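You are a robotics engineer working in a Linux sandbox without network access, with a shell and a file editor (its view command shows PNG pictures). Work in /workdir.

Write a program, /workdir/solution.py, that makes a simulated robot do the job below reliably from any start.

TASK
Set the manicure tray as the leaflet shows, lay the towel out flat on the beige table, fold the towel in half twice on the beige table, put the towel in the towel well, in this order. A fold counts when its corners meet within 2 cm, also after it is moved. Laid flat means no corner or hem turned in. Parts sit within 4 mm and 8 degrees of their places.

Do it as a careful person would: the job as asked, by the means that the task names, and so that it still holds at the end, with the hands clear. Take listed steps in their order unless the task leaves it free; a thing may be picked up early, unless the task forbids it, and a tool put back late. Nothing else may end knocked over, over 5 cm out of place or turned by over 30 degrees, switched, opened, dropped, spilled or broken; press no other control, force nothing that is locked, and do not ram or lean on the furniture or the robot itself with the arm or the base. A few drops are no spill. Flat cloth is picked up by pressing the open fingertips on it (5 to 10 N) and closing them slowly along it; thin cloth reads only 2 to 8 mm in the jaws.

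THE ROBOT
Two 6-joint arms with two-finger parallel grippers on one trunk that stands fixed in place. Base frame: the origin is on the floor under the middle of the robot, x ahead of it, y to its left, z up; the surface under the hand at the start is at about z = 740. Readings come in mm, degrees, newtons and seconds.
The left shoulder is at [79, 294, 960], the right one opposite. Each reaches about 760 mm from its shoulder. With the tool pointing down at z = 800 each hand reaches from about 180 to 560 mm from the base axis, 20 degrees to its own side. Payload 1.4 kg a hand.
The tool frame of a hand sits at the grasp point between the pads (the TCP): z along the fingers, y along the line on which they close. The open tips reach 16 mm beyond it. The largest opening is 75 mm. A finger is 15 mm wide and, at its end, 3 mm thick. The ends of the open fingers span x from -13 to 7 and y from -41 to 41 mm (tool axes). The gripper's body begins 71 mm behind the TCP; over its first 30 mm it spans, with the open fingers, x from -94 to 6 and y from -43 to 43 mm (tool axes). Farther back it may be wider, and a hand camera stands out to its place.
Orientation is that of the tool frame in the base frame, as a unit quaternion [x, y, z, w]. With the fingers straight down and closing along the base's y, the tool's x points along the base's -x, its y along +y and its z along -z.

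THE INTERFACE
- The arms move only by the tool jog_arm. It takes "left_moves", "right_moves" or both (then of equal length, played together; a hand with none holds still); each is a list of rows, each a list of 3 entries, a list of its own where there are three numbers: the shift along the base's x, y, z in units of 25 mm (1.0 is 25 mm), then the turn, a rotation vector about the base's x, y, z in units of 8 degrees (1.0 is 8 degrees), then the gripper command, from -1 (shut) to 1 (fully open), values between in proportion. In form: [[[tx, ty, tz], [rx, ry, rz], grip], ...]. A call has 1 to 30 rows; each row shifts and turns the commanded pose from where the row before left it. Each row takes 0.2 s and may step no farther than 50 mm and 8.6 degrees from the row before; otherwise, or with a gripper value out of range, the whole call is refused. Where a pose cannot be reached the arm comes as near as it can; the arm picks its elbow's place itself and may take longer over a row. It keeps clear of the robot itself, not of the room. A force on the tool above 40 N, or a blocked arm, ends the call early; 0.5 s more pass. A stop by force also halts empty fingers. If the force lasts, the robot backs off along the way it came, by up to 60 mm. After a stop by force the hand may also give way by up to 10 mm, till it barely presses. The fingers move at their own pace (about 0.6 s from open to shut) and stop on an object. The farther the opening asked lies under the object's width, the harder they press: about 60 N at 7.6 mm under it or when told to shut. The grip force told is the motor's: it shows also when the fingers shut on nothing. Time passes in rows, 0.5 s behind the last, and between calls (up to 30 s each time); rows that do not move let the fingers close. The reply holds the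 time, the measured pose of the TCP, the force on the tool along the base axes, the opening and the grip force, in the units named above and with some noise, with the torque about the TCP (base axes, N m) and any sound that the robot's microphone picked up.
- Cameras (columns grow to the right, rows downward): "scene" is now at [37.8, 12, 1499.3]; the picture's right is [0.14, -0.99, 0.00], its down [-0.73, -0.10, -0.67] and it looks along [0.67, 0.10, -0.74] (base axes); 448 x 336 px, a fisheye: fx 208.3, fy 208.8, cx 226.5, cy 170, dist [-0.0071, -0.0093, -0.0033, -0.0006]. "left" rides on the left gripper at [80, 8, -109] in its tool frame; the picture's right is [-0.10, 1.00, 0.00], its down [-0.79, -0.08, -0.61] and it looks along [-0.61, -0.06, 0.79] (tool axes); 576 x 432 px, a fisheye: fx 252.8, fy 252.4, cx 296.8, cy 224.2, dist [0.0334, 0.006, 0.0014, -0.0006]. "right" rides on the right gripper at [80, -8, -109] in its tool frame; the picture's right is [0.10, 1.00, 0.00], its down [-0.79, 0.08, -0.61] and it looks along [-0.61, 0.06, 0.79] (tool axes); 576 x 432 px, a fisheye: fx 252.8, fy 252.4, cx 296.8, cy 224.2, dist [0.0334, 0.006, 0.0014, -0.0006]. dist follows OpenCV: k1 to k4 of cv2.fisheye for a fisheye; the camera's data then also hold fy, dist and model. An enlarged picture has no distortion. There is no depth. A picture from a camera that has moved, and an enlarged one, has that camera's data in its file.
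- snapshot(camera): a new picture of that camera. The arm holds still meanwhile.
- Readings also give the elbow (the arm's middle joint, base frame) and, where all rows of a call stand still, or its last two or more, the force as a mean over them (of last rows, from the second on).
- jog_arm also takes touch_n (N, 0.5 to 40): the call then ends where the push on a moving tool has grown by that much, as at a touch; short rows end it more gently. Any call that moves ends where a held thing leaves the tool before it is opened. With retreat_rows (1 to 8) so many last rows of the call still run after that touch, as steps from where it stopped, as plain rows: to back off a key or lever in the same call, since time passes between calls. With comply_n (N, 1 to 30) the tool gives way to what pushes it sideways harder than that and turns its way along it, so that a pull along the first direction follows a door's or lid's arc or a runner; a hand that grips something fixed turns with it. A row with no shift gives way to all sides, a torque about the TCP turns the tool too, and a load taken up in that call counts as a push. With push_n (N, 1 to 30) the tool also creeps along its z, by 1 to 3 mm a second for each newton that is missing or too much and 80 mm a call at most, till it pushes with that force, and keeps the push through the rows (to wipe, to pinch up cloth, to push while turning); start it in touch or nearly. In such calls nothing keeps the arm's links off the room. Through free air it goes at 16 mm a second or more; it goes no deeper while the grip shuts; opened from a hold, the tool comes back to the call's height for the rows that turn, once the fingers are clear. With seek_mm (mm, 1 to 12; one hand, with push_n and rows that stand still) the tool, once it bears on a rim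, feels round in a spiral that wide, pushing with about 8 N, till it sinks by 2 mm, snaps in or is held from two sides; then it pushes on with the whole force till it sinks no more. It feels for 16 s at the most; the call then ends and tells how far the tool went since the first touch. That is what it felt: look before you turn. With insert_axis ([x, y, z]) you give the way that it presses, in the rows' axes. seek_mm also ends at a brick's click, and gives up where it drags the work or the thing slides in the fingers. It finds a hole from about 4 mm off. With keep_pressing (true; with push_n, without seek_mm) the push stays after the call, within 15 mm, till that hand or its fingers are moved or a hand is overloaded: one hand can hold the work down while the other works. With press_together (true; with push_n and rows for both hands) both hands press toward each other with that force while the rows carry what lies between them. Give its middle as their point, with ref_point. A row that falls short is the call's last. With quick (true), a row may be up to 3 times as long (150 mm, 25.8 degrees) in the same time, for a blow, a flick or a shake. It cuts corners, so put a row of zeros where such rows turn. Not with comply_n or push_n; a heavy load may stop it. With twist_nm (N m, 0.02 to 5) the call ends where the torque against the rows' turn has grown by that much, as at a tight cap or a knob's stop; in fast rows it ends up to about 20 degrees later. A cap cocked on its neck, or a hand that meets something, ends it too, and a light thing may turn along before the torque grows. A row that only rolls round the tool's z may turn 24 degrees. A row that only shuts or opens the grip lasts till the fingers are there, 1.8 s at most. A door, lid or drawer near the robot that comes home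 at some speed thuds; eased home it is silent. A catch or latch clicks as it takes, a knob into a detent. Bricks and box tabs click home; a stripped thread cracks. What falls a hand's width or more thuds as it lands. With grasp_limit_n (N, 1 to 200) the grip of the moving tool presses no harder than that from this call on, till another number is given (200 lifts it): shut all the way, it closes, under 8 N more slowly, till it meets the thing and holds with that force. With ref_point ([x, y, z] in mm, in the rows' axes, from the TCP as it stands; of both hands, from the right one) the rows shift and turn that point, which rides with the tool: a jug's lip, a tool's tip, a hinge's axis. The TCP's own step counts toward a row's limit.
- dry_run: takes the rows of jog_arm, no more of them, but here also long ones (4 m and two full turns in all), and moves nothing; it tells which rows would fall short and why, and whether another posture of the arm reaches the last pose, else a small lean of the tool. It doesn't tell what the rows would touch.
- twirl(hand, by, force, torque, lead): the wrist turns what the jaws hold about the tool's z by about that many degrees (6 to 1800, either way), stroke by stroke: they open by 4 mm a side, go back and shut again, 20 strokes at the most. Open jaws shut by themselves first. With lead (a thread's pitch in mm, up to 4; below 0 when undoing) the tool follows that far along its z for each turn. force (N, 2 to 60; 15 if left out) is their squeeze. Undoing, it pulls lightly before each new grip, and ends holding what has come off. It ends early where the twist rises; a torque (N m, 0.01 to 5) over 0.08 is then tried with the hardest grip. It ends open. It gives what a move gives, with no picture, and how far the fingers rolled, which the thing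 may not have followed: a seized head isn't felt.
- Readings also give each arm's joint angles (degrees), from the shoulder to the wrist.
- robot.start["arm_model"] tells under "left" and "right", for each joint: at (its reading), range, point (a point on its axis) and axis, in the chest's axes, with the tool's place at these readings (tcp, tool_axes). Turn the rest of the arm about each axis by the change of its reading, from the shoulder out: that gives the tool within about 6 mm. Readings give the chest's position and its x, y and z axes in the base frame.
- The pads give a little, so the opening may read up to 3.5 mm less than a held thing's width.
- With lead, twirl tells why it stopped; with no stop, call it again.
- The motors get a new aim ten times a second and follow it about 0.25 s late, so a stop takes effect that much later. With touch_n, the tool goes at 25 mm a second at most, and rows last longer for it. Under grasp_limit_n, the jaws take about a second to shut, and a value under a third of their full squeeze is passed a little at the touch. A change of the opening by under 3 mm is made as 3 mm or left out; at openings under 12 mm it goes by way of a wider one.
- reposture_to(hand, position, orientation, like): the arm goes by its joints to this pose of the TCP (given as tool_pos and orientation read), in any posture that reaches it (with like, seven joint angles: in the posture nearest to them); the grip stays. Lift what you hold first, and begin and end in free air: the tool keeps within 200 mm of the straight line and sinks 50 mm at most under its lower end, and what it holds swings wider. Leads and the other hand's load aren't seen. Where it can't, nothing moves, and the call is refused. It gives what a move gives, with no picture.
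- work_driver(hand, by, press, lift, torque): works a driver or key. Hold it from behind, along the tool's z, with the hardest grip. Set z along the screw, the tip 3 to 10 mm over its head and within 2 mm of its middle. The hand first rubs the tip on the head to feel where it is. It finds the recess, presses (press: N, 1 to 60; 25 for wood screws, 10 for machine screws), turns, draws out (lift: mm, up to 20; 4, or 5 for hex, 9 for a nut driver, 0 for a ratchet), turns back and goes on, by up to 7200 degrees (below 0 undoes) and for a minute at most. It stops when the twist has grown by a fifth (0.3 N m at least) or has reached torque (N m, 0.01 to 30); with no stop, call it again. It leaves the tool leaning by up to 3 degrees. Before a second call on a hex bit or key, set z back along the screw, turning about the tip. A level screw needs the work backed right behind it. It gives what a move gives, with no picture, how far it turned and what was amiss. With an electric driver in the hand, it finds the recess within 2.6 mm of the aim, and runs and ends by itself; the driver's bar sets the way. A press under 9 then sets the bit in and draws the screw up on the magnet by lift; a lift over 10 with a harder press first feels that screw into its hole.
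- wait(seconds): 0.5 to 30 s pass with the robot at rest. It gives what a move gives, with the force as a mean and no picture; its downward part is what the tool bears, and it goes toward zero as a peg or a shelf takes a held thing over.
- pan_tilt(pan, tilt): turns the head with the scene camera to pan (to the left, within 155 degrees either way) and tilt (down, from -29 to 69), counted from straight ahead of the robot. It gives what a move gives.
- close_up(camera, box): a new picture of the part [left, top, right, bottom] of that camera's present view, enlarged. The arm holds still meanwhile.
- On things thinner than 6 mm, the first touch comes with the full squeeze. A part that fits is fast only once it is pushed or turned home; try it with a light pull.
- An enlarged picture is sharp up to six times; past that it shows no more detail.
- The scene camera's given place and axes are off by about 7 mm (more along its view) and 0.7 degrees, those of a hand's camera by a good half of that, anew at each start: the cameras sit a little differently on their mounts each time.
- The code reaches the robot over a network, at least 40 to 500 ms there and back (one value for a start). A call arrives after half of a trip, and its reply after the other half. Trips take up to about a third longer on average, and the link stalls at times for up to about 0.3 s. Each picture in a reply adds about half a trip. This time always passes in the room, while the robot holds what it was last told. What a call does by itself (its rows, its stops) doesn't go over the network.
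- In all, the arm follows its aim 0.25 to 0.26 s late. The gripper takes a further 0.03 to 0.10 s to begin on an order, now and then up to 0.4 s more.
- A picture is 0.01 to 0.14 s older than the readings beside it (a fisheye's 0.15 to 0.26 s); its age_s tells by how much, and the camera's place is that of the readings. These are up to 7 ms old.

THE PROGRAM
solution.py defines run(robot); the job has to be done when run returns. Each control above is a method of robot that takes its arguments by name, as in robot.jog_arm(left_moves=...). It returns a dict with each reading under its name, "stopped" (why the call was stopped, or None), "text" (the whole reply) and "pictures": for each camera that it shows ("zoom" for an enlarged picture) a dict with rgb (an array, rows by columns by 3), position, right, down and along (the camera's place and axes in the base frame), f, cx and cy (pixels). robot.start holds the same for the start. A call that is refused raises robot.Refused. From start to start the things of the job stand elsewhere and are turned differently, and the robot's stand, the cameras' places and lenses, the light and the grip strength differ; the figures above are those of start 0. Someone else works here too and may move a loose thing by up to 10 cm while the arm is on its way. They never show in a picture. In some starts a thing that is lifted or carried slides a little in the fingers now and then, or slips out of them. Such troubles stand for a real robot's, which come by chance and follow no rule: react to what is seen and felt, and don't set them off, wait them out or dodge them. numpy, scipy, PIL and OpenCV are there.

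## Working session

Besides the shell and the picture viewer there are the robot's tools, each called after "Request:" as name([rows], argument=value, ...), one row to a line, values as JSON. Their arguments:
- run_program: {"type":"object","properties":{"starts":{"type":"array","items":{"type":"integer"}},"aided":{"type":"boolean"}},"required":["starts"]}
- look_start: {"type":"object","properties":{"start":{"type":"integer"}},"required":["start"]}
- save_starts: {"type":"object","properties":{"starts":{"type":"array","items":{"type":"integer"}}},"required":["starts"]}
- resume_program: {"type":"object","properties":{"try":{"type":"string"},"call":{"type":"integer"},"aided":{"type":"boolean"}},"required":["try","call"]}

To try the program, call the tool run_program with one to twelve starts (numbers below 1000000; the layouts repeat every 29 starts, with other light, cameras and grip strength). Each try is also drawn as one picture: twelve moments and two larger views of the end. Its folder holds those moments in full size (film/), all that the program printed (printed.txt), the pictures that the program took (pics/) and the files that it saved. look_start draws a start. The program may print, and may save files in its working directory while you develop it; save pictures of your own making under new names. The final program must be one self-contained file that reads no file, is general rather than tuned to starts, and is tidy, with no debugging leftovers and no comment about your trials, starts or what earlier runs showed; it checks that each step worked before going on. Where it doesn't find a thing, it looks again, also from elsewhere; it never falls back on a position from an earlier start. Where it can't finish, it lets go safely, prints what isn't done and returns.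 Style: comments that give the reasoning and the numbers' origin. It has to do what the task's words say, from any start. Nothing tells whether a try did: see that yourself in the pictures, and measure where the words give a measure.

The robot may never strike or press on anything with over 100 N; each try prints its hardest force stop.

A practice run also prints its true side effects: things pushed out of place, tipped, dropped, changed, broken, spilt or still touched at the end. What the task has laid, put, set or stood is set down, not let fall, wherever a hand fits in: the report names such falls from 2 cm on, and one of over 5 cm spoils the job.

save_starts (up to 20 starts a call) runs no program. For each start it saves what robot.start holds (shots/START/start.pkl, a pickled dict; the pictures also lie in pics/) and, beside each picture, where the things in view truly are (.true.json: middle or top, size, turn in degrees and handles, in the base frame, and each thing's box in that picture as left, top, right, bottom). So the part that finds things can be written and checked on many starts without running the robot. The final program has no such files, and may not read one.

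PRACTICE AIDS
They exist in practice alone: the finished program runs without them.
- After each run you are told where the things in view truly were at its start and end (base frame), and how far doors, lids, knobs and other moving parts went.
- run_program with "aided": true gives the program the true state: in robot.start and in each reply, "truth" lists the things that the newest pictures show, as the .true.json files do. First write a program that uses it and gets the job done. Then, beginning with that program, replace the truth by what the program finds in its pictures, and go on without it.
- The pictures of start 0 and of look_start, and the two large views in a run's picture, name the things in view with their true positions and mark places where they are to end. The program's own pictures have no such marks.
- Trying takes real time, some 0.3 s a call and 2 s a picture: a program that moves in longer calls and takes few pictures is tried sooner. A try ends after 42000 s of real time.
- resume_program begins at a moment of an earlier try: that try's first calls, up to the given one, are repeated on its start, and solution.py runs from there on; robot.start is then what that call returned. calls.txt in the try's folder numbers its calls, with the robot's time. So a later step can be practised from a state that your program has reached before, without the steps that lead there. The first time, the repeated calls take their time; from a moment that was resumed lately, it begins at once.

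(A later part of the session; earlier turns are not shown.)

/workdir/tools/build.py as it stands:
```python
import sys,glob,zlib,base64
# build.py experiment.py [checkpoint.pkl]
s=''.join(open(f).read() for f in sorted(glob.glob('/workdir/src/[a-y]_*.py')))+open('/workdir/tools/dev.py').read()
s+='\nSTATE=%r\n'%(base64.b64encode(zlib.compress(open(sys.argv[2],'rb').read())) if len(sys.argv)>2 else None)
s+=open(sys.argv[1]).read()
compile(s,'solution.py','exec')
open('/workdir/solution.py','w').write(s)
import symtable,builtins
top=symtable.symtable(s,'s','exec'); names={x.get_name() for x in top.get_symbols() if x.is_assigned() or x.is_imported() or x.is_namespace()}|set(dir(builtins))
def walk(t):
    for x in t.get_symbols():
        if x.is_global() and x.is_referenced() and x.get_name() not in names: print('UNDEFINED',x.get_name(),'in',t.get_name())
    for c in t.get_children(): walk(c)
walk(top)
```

View /workdir/v/m.png

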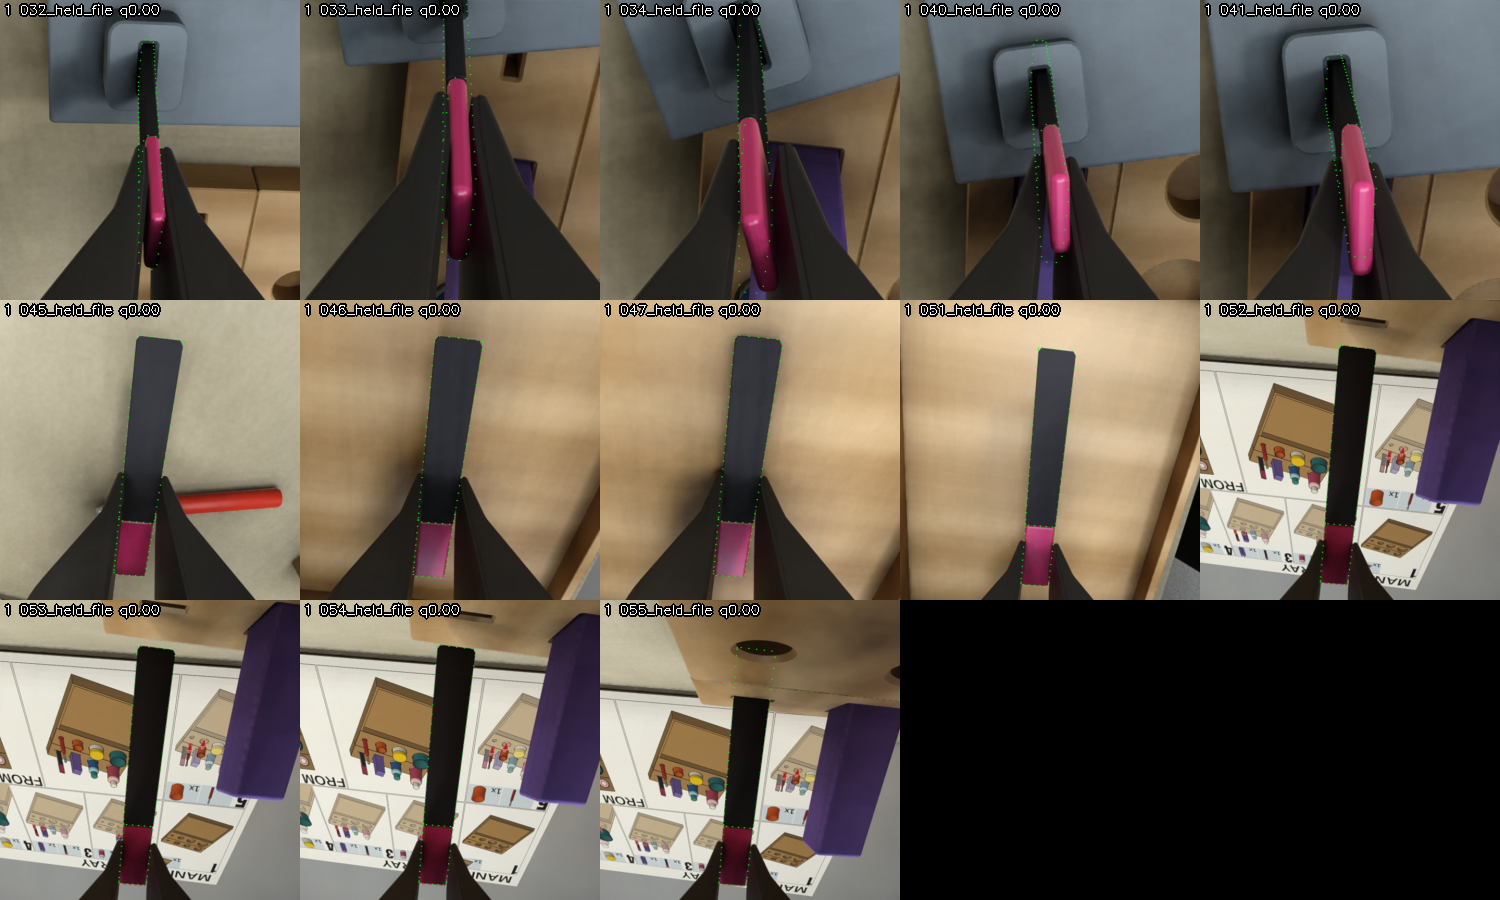

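```bash
cd /workdir; ls; wc -l src/*.py; cat b.sh lg.sh
```

```text
b.sh
e.sh
exp1.py
exp10.py
exp11.py
exp12.py
exp13.py
exp14.py
exp15.py
exp16.py
exp17.py
exp18.py
exp19.py
exp2.py
exp20.py
exp21.py
exp22.py
exp23.py
exp24.py
exp25.py
exp3.py
exp4.py
exp5.py
exp6.py
exp7.py
exp8.py
exp9.py
last.sh
lg.sh
lib21.py
pics
runs
s.sh
shots
solution.py
src
st.sh
start0
tools
v
   124 src/a_geom.py
    49 src/b_cam.py
    61 src/c_edges.py
   128 src/d_tray.py
   287 src/e_arm.py
   214 src/f_room.py
   249 src/g_rig.py
   218 src/h_part.py
   169 src/i_find.py
   367 src/j_set.py
   248 src/m_cloth.py
   385 src/n_towel.py
   120 src/o_fold.py
  2619 total
#!/bin/bash
cd /workdir; python - > /tmp/cals.py <<'E'
import glob,pickle,numpy as np
L=lambda x: x.tolist() if isinstance(x,np.ndarray) else [L(y) for y in x] if isinstance(x,(list,tuple)) else x
d={f.split('start')[1].split('/')[0]:L(pickle.load(open(f,'rb'))) for f in sorted(glob.glob('runs/*/cal.pkl'))}
print('CALS=%r'%list(d.values()))
E
cat /tmp/cals.py tools/devcloth.py $1 > /tmp/e.py; python tools/build.py /tmp/e.py $2
#!/bin/bash
# lg.sh [grep -v pattern] [starts]: short logs of the latest batch
cd /workdir; n=$(ls runs | tail -1 | cut -c1-3); date; X=${1:-'^ pinch'}; shift; for d in $(if [ $# = 0 ]; then ls -d runs/${n}_*; else for s in $@; do echo runs/${n}_start$s; done; fi); do echo "== $d"; grep -v '^DBG' $d/log.txt | sed -E 's/ \[\[.*\]\] open/ open/; s/ sides \[[^]]*\]//; s/, /,/g; s/ call [0-9]+//' | grep -Ev "$X" | cut -c1-${W:-200}; grep -A30 Traceback $d/printed.txt | tail -4; done
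```

```bash
cd /workdir; cat src/j_set.py
```

```text
ORDER = ("lotion", "cleanser", "block", "file", "cup", "jar", "pot", "pusher")      # the leaflet's steps 2 to 5, two parts each
PAD = np.array([-2.0, 0.0, 4.0])                # where a part's axis crosses the pads (tool axes)
# Where to feel for a hole, in mm along and across the camera's sight: a picture tells least along it.
# The holes' play and chamfers take up 2.5 mm either way.
PECKS = ((0, 0), (3.5, 0), (-3.5, 0), (0, 0), (7, 0), (-7, 0), (2, 3), (-2, -3), (-2, 3), (2, -3), (10, 0), (-10, 0))


class Grasps:
    """The ways to hold a shape, as tool poses in its own axes, by kind and by turn.

    The pads close across its axis, the hand leaning from it by some angle. The turns
    of one kind look alike, so it may be taken with one of them and set down with another."""

    def __init__(self, shape):
        self.turns = np.arange(0, 360, 15 if shape.depth is None else 90 if shape.depth == 1 else 180)
        leans = (-135, -120, -105, -90, -75, -55, -45, -30, -15, 0, 15, 30, 42, 52, 62, 75, 90, 105, 120, 135)
        side, lean, height = combinations((0, 90) if len(self.turns) == 2 else (0,), leans, shape.grips)
        self.R = rz(side[:, None] + self.turns) @ (ry(-lean) @ DOWN_TOOL)[:, None]
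        self.p = height[:, None, None] * UP - self.R @ PAD
        self.width = 2 * np.where(side, *shape.half)
        # The hand backs off till its tips are past the end or the side, and a little more.
        cos, sin = np.abs(np.cos(np.radians(lean))) + 1e-6, np.abs(np.sin(np.radians(lean))) + 1e-6
        to_end = np.where(np.abs(lean) < 90, shape.height - height, height)
        self.back = np.maximum(np.minimum(to_end / cos, (shape.half[0] + 8 * cos) / sin) + 32, 48)
        # With a lean of 15 degrees the camera sees both the part's foot and the tray well.
        self.cost = np.minimum(0.008 * (lean - 15) ** 2, 45) + 0.25 * side + 0.1 * np.abs(height - shape.height / 2)


class Move:
    """A planned way to take a part: the tool's pose, the part's width in the jaws and their opening
    round it, how far the hand backs off, and where the part is to go."""

    def __init__(self, cost, arm=None, part=None, pose=None, width=0.0, opening=0.0, back=0.0, goal=None):
        self.cost, self.arm, self.part, self.pose, self.goal = cost, arm, part, pose, goal
        self.width, self.opening, self.back = width, opening, back

    def hover(self):
        return self.pose[0] - self.back * self.pose[1][:, 2], self.pose[1]


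class Setting:
    """Puts the parts in their holes."""

    def __init__(self, rig):
        self.rig, self.room, self.finder = rig, rig.room, Finder(rig)
        self.held = None                        # the part in the hand, in the tool's axes
        self.failures = dict.fromkeys(ORDER, 0)
        self.unclear = None                     # a part that the hand's camera did not make out where it was thought to be

    def hole(self, name, tray=None):
        R, p = tray or tray_pose(self.rig.tray)
        return Thing(SHAPES[name], p + R @ at(HOLES[name], TRAY_FLOOR), R)

    def is_set(self, name):
        part = self.finder.parts.get(name)
        return bool(part) and np.linalg.norm(part.p - self.hole(name).p) < 6 and part.tilt < 7

    def filled(self):
        return [name for name in ORDER if self.is_set(name)]

    def follow_tray(self):
        """Looks whether the tray has been moved; what stands in it has then gone along."""
        rig, filled = self.rig, self.filled()
        place = tray_place(rig.find_tray(filled))
        if (np.abs(wrap(place - rig.tray)) > [3.0, 3.0, 1.0]).any():
            rig.set_tray(place)
            for name in filled:
                self.finder.note(name, self.hole(name))

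    def rate(self, arm, name, p, R, opening, back, most):
        """Tool poses round a part, raised by up to most mm till the tips clear what is under them, and their costs."""
        tips = p[:, None] + np.transpose(combinations([-9, 6], np.r_[-1, -0.6, 0.6, 1] * (opening / 2 + 3), [TIP])) @ np.swapaxes(R, 1, 2)
        rise = np.maximum((self.room.floor(tips, 2.0) + 1.5 - tips[..., 2]).max(1), 0)
        p, cost, away = p + rise[:, None] * UP, 1.5 * rise + 999 * (rise > most), back[:, None] * R[..., 2]
        for k, point in enumerate((p, p - away / 2, p - away, p + 45 * UP)):
            joints = arm.inverse(point, R)
            cost[arm.margin(joints) < 3] = 999
            some = cost < 300
            if some.any():
                gaps, shapes = self.room.gaps_to_things(arm, joints[some], opening, (name,) + LOW_THINGS)
                gaps = np.minimum(gaps, gaps_between(shapes, self.room.other_arm(arm)))
                low = (shapes[0][0][..., 2] - shapes[1] - self.room.floor(shapes[0][0], 2.0)).min(1)
                cost[some] += (strain(arm, joints[some]) + 0.12 * np.clip(18 - gaps, 0, None) ** 2) * (1, 0.3, 0.3, 0.3)[k]
                cost[some] += 999 * ((gaps < 2.5) | (low < 1))
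        return p, cost

    def rate_grasps(self, arm, name, part, room, most):
        grasps = Grasps(part.shape)
        if 0 < part.tilt < 8:
            # What leans in a holder is straightened by the jaws; held aslant it would jam there.
            part = Thing(part.shape, part.at(HOLE_DEPTH / 2) - HOLE_DEPTH / 2 * UP, rot(np.cross(part.R[:, 2], UP)) @ part.R)
        p, R = part.p + grasps.p @ part.R.T, part.R @ grasps.R
        p, cost = self.rate(arm, name, p.reshape(-1, 3), R.reshape(-1, 3, 3), grasps.width.max() + 2 * room,
                            np.repeat(grasps.back, len(grasps.turns)), most)
        return p.reshape(grasps.p.shape), R, cost.reshape(grasps.p.shape[:2])

    def plan(self, name, part, goal, arms, stay=0.1):
        """The best way for one of these arms to take the part so that it can also set it down at goal.

        stay is the cost of each degree that the arm has to turn for it."""
        shape, best = part.shape, Move(300.0)
        grasps, parts = Grasps(shape), [part]
        # After each failure other grasps get a chance.
        liking = grasps.cost + np.random.default_rng(self.failures[name]).uniform(0, 12 * self.failures[name], len(grasps.cost))
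        if shape.depth is None:
            across = unit(np.cross(part.R[:, 2], -UP if part.tilt > 8 else [1, 0, 0]))
            parts = [Thing(shape, part.p, np.c_[np.cross(across, part.R[:, 2]), across, part.R[:, 2]])]
        elif shape.depth == 1 and part.tilt > 45:
            parts.append(Thing(shape, part.at(shape.height), part.R @ rx(180)))
        for arm in arms:
            setting = liking + self.rate_grasps(arm, name, goal, 5.0, 6.0 if goal.tilt < 45 else 14.0)[2].min(1) + 20 * (arm.hand == "left")
            for part, room in ((part, room) for part in parts for room in (9.0, 5.0) if setting.min() + 4 * (9 - room) < best.cost):
                p, R, cost = self.rate_grasps(arm, name, part, room, 14.0 if shape.half[1] < 8 else 8.0)
                cost += setting[:, None] + 4 * (9 - room) + np.minimum(stay * np.abs(arm.inverse(p, R) - arm.joints()).max(-1), 60)
                k = np.unravel_index(cost.argmin(), cost.shape)
                if cost[k] < best.cost:
                    best = Move(cost[k], arm, part, (p[k], R[k]), grasps.width[k[0]], 2 * (shape.half[0] + room), grasps.back[k[0]], goal)
        return best

    def stops(self, name):
        """Places in the empty towel well where a part can be stood, or laid, to be taken anew."""
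        shape, (R, p) = SHAPES[name], tray_pose(self.rig.tray)
        spots = [p + R @ at(WELL_CENTRE + [u, 0], TRAY_FLOOR) for u in (-45, 45)]
        stood = [Thing(shape, spot, rz(turn)) for spot in spots for turn in (0, 45)[:1 + (shape.depth == 1)] if shape.half.min() > 10]
        middle = p + R @ at(WELL_CENTRE, TRAY_FLOOR + shape.half[1])
        return stood + [Thing(shape, middle - axes[:, 2] * shape.height / 2, axes) for axes in rz(np.arange(0, 360, 45)) @ ry(90) @ rz(90)]

    def choose(self, name):
        """The best next move for a part: into its hole, or else to a stop from where it can go there."""
        part, hole, arms = self.finder.parts[name], self.hole(name), list(self.rig.arms.values())[::-1]
        best = self.plan(name, part, hole, arms)
        least = best.cost if best.arm else 500.0
        for stop in self.stops(name):
            # Setting down and taking anew is a risk of its own, the more so for a part that lies.
            detour = 80 + 50 * (stop.tilt > 45) + 100 * (part.shape.half[1] < 8)
            first = self.plan(name, part, stop, arms) if detour < least else best
            if first.arm and first.cost + detour < least:
                second = self.plan(name, stop, hole, arms)
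                if second.arm and first.cost + detour + second.cost < least:
                    least, best = first.cost + detour + second.cost, first
        return best

    def look_again(self, arm, name):
        """Refits the part and its neighbours from the hand, which makes up for the arm's own errors there."""
        finder, sight, part = self.finder, self.finder.hand_sight(arm), self.finder.parts[name]
        for other, neighbour in list(finder.parts.items()):
            if neighbour and other != name and not self.is_set(other) and np.linalg.norm(neighbour.middle - part.middle) < 110:
                found = finder.rested(neighbour, [sight])
                finder.note(other, found if found.quality > SEEN else neighbour)
        close = [finder.closer(arm, sight, part)]
        found = finder.rested(part, close)
        if found.quality < SEEN:
            around = finder.best_of([part], [sight], shifts(*[np.arange(-20, 21, 4)] * 2), 2.5, spread(np.eye(3), (10, 10, 4), 10), 1)
            found = max(found, finder.rested(around, close), key=lambda thing: thing.quality)
        if found.quality > SEEN - 0.1:
            finder.note(name, found)
        elif part is not self.unclear:
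            # If the head still finds it there, it has not been moved, and this view is just a poor one.
            self.unclear = part
            raise Trouble("the %s is no longer there" % name)
        return finder.parts[name]

    def pick(self, name, move):
        """Takes the part and lifts it; returns the move as it was made."""
        arm, shape = move.arm, SHAPES[name]
        for _ in range(3):
            hover = arm.inverse(*move.hover())
            wide = next((mm for mm in (75.0, 55.0) if mm > move.opening and self.room.gaps(arm, [hover], mm)[0] > 10), move.opening)
            self.room.travel(arm, hover, wide, then=[arm.inverse(*move.pose)])
            arm.jaws(wide)
            move = self.plan(name, self.look_again(arm, name), move.goal, [arm], stay=3.0)
            if not move.arm:
                raise Trouble("the hand cannot get at the %s" % name)
            if (np.array(pose_gap(arm.pose(), move.hover())) < (15, 10)).all():
                break
        else:
            raise Trouble("the %s looks different from each side" % name)
        p, R = move.pose
        arm.through([move.hover()], opening=move.opening, still=2)
        arm.through([(p - (move.back - 12) * R[:, 2], R)], step=10.0)
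        arm.settle(p - (move.back - 12) * R[:, 2], R, mm=1.2, tries=3)
        arm.through([(p - 5 * R[:, 2], R)], step=8.0)
        arm.settle(p, R, mm=1.0, tries=3)
        if move.part.tilt > 80 and shape.half[1] < 8:
            self.lower(arm, p - 4 * UP, R)
        # 22 N hold the heaviest bottle firmly and don't harm plastic; the block is foam.
        width = arm.jaws(0, rows=6, grasp_limit_n=13 if name == "block" else 22)
        if not max(EMPTY, 0.5 * move.width) < width < move.width + 4:
            self.release(arm, move.opening, move.back)
            raise Trouble("the jaws did not close on the %s" % name)
        # Closing has moved the part into the plane between the pads.
        p, R = arm.pose()
        axes, middle = R.T @ move.part.R, (move.part.middle - p) @ R * [1, 0, 1]
        axes = rot(np.cross(axes[:, 2], unit(axes[:, 2] * [1, 0, 1]))) @ axes
        if name == "block":
            # The foam is squeezed all along; the pads' own give is about 1 mm.
            axes, shape = axes @ rz(90 * (abs(axes[1, 0]) > 0.7)), block_shape((width + 1) / 25)
        self.hold(arm, Thing(shape, middle - axes[:, 2] * shape.height / 2, axes))
        self.finder.note(name, None)
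        arm.through([(p + 16 * UP, R)], step=4.0, still=2)
        print("  rise", arm.pose()[0] - p)
        # If it jams in its holder, the board's weight holds the soft arm back by 12 mm and more.
        if shape.half[1] < 7 and move.part.tilt < 20 and arm.pose()[0][2] < p[2] + 4:
            arm.through([(p, R)], step=4.0)
            self.release(arm, move.opening, move.back)
            raise Trouble("the %s is stuck" % name)
        arm.through([(p + 45 * UP, R)], step=7.0, still=2)
        return move

    def hold(self, arm, held):
        radius = np.linalg.norm(held.shape.half) if held.shape.depth else held.shape.half[0]
        self.held = held
        arm.load = np.array([np.r_[held.at(z), radius + 1] for z in np.linspace(0.6 * radius, held.shape.height - 0.6 * radius, 6)])

    def see_held(self, arm):
        """Measures how the part sits in the fingers; returns the wide sight.

        It can only have slid along itself and swung about the pads. As one view leaves much open,
        a pose far from the last one is believed only if it fits clearly better."""
        if arm.opening < EMPTY:
            self.held, arm.load = None, np.zeros((0, 4))
            raise Trouble("the part has slipped out of the hand")
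        (p, R), held, sight = arm.pose(), self.held, self.finder.hand_sight(arm)
        part, pad = Thing(held.shape, p + R @ held.p, R @ held.R), p + R @ PAD
        prior = spread(np.c_[np.cross(R[:, 1], part.R[:, 2]), R[:, 1], part.R[:, 2]], (1.5, 1, 4), (1, 3, 1))
        other = max((Thing(part.shape, pad + swing @ (part.at(slide) - pad), swing @ part.R).fitted([sight], prior / 4, (5, 3, 2))
                     for swing in R @ ry(np.arange(-40, 41, 10)) @ R.T for slide in range(-32, 17, 8)), key=lambda thing: thing.quality)
        close = [self.finder.closer(arm, sight, part)]
        found = part.fitted(close, prior, (3, 2, 1.5, 1.5))
        if pose_gap((other.middle, other.R), (found.middle, found.R))[0] > 6:
            close = [self.finder.closer(arm, sight, other)]
        other = other.fitted(close, prior / 4, (3, 2, 1.5, 1.5))
        if other.quality > max(1.15 * found.quality + 0.03, SEEN - 0.05):
            found = other
        if found.quality > SEEN - 0.1:
            self.hold(arm, Thing(part.shape, (found.p - p) @ R, R.T @ found.R))
        return sight

    def tool_for(self, goal, turn):
        R = goal.R @ rz(turn) @ self.held.R.T
        return goal.p - R @ self.held.p, R

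    def release(self, arm, opening, back):
        self.held, arm.load = None, np.zeros((0, 4))
        arm.jaws(opening, rows=4, grasp_limit_n=200)
        p, R = arm.pose()
        arm.through([(p - back * R[:, 2], R)], step=9.0, still=2)

    def put(self, name, move, goal):
        """Brings the held part to goal, its hole or a stop, and lets go there."""
        arm, turns, opening = move.arm, Grasps(goal.shape).turns, move.width + 10
        in_hole = np.linalg.norm(goal.p - self.hole(name).p) < 1
        self.see_held(arm)
        load, arm.load = arm.load, np.zeros((0, 4))
        p, R = self.tool_for(goal, turns)
        raised, cost = self.rate(arm, name, p, R, opening, np.full(len(turns), move.back), 9.0 if in_hole else 17.0)
        k, arm.load = (cost + 0.05 * np.abs(arm.inverse(p, R) - arm.joints()).max(1)).argmin(), load
        if cost[k] > 300:
            raise NoWay("the %s cannot be set down as it is held" % name)
        # Where the fingertips would meet the tray first, the part is let go those few mm above its floor.
        p, R, short = p[k], R[k], raised[k, 2] - p[k, 2]
        self.room.travel(arm, arm.inverse(p + 45 * UP, R), step=25.0, then=[arm.inverse(p, R)])
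        for peck in PECKS:
            for _ in range(3):
                arm.through([(p + (HOLE_DEPTH + 12) * UP, R)], step=8.0, still=3)
                sight, before = self.see_held(arm), (p, R)
                goal = self.hole(name, self.see_tray(sight, name)) if in_hole else goal
                p, R = self.tool_for(goal, turns[k])
                if (np.array(pose_gap(before, (p, R))) < (5, 3)).all():
                    break
            ahead = unit((goal.p - sight.view.p)[:2])
            aim = p + at(peck[0] * ahead + peck[1] * left_of(ahead), 0)
            arm.through([(aim + (HOLE_DEPTH + 5) * UP, R)], step=4.0)
            arm.settle(aim + (HOLE_DEPTH + 4) * UP, R, mm=0.7)
            # The first stage ends 7 mm under the rim, so a miss presses with a few newtons only.
            if self.lower(arm, aim + max(HOLE_DEPTH - 7, short) * UP, R) and self.lower(arm, aim + (short or -1) * UP, R):
                # The tool also gets there if the part, standing on the rim, slides or swings in the fingers.
                self.see_held(arm)
                here, axes = arm.pose()
                print("  in", here + axes @ self.held.p - goal.p, short)
                if np.linalg.norm(here + axes @ self.held.p - goal.p - short * UP) < 9:
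                    self.release(arm, opening, move.back)
                    return self.finder.note(name, goal)
        arm.through([(p + 45 * UP, R)], step=8.0)
        raise NoWay("the %s does not go down into its place" % name)

    def see_tray(self, sight, name):
        """The tray's axes and origin as this hand sees them, or else the head, if the hand sees too little."""
        rig, filled = self.rig, self.filled() + [name]
        fit = fit_tray(sight.view, rig.tray, filled, near=True)
        if fit.count >= 60 and fit.share >= 0.45:
            return sight.view.R @ fit.R, sight.view.p + sight.view.R @ fit.t
        rig.overview()
        if fit_tray(rig.close_view(rig.tray_corners()), rig.tray, filled, near=True).count < 100:
            raise Trouble("the tray is not where it was")
        return tray_pose(rig.tray)

    def lower(self, arm, p, R):
        """Lowers the tool to this pose, pushing a little if it stays short; tells whether it got there."""
        way = arm.commands(arm.solve(line([arm.pose(), (p, R)], 3.0)))
        drive({arm: (way + way[-1:], [arm.grip] * (len(way) + 1))})
        for newtons in (1.5, 4):
            if arm.pose()[0][2] - p[2] > 3:
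                drive({arm: ([way[-1] + arm.pressing([0, 0, -newtons])] * 2, [arm.grip] * 2)})
        return arm.pose()[0][2] - p[2] < 4

    def recover(self, name, move):
        """After a mishap with the part still in the hand: tries its hole once more, as the tray may have
        been moved, and else sets it down in the well or where it came from."""
        arm = move.arm
        with contextlib.suppress(Trouble):
            p, R = arm.pose()
            arm.through([(p + 30 * UP, R)], step=8.0)
        with contextlib.suppress(Trouble):
            self.rig.rest_both()
            self.follow_tray()
        shape, stops = SHAPES[name], self.stops(name)
        goals = [self.hole(name)] + (stops + [move.part] if shape.half[1] > 8 else [move.part] + stops)
        # However it sits in the fingers, it can at least be lowered till it touches the well's floor.
        for axes in tool_R(arm.heading(stops[-1].middle), np.array([15, 40])) @ self.held.R:
            part = Thing(shape, stops[-1].middle - axes[:, 2] * shape.height / 2, axes)
            goals.append(Thing(shape, part.p + (TABLE_Z + TRAY_FLOOR - part.corners()[:, 2].min()) * UP, axes))
        for goal in goals:
            with contextlib.suppress(Trouble):
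                if self.held:
                    return self.put(name, move, goal)
        self.held, arm.load = None, np.zeros((0, 4))
        arm.jaws(75, rows=4, grasp_limit_n=200)

    def advance(self, names):
        """Moves the first of these parts that a hand can get at; one that is hemmed in waits for its neighbours."""
        for name in names:
            move = self.choose(name) if self.finder.parts[name] else Move(300.0)
            if move.arm:
                break
        else:
            print("Tray: no hand can get at the", ", ".join(names))
            return self.failures.update({name: self.failures[name] + 2 for name in names})
        try:
            move = self.pick(name, move)
            self.put(name, move, move.goal)
        except Trouble as trouble:
            print("Tray:", trouble)
            self.failures[name] += 1
            if self.held:
                self.recover(name, move)

    def set_all(self):
        """Sets the tray; before each part the head checks all of them. Returns those that are not in their holes."""
        for _ in range(40):
            try:
                self.rig.rest_both()
                self.follow_tray()
                self.finder.find_board()
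                if "leaflet" not in self.room.solids:
                    self.finder.find_leaflet()
                for name in self.finder.survey([name for name in ORDER if self.failures[name] < 8]):
                    self.failures[name] += 3
                names = [name for name in ORDER if not self.is_set(name) and self.failures[name] < 8]
                if not names:
                    break
                self.advance(names)
            except Trouble as trouble:
                print("Tray:", trouble)
        return [name for name in ORDER if not self.is_set(name)]
```

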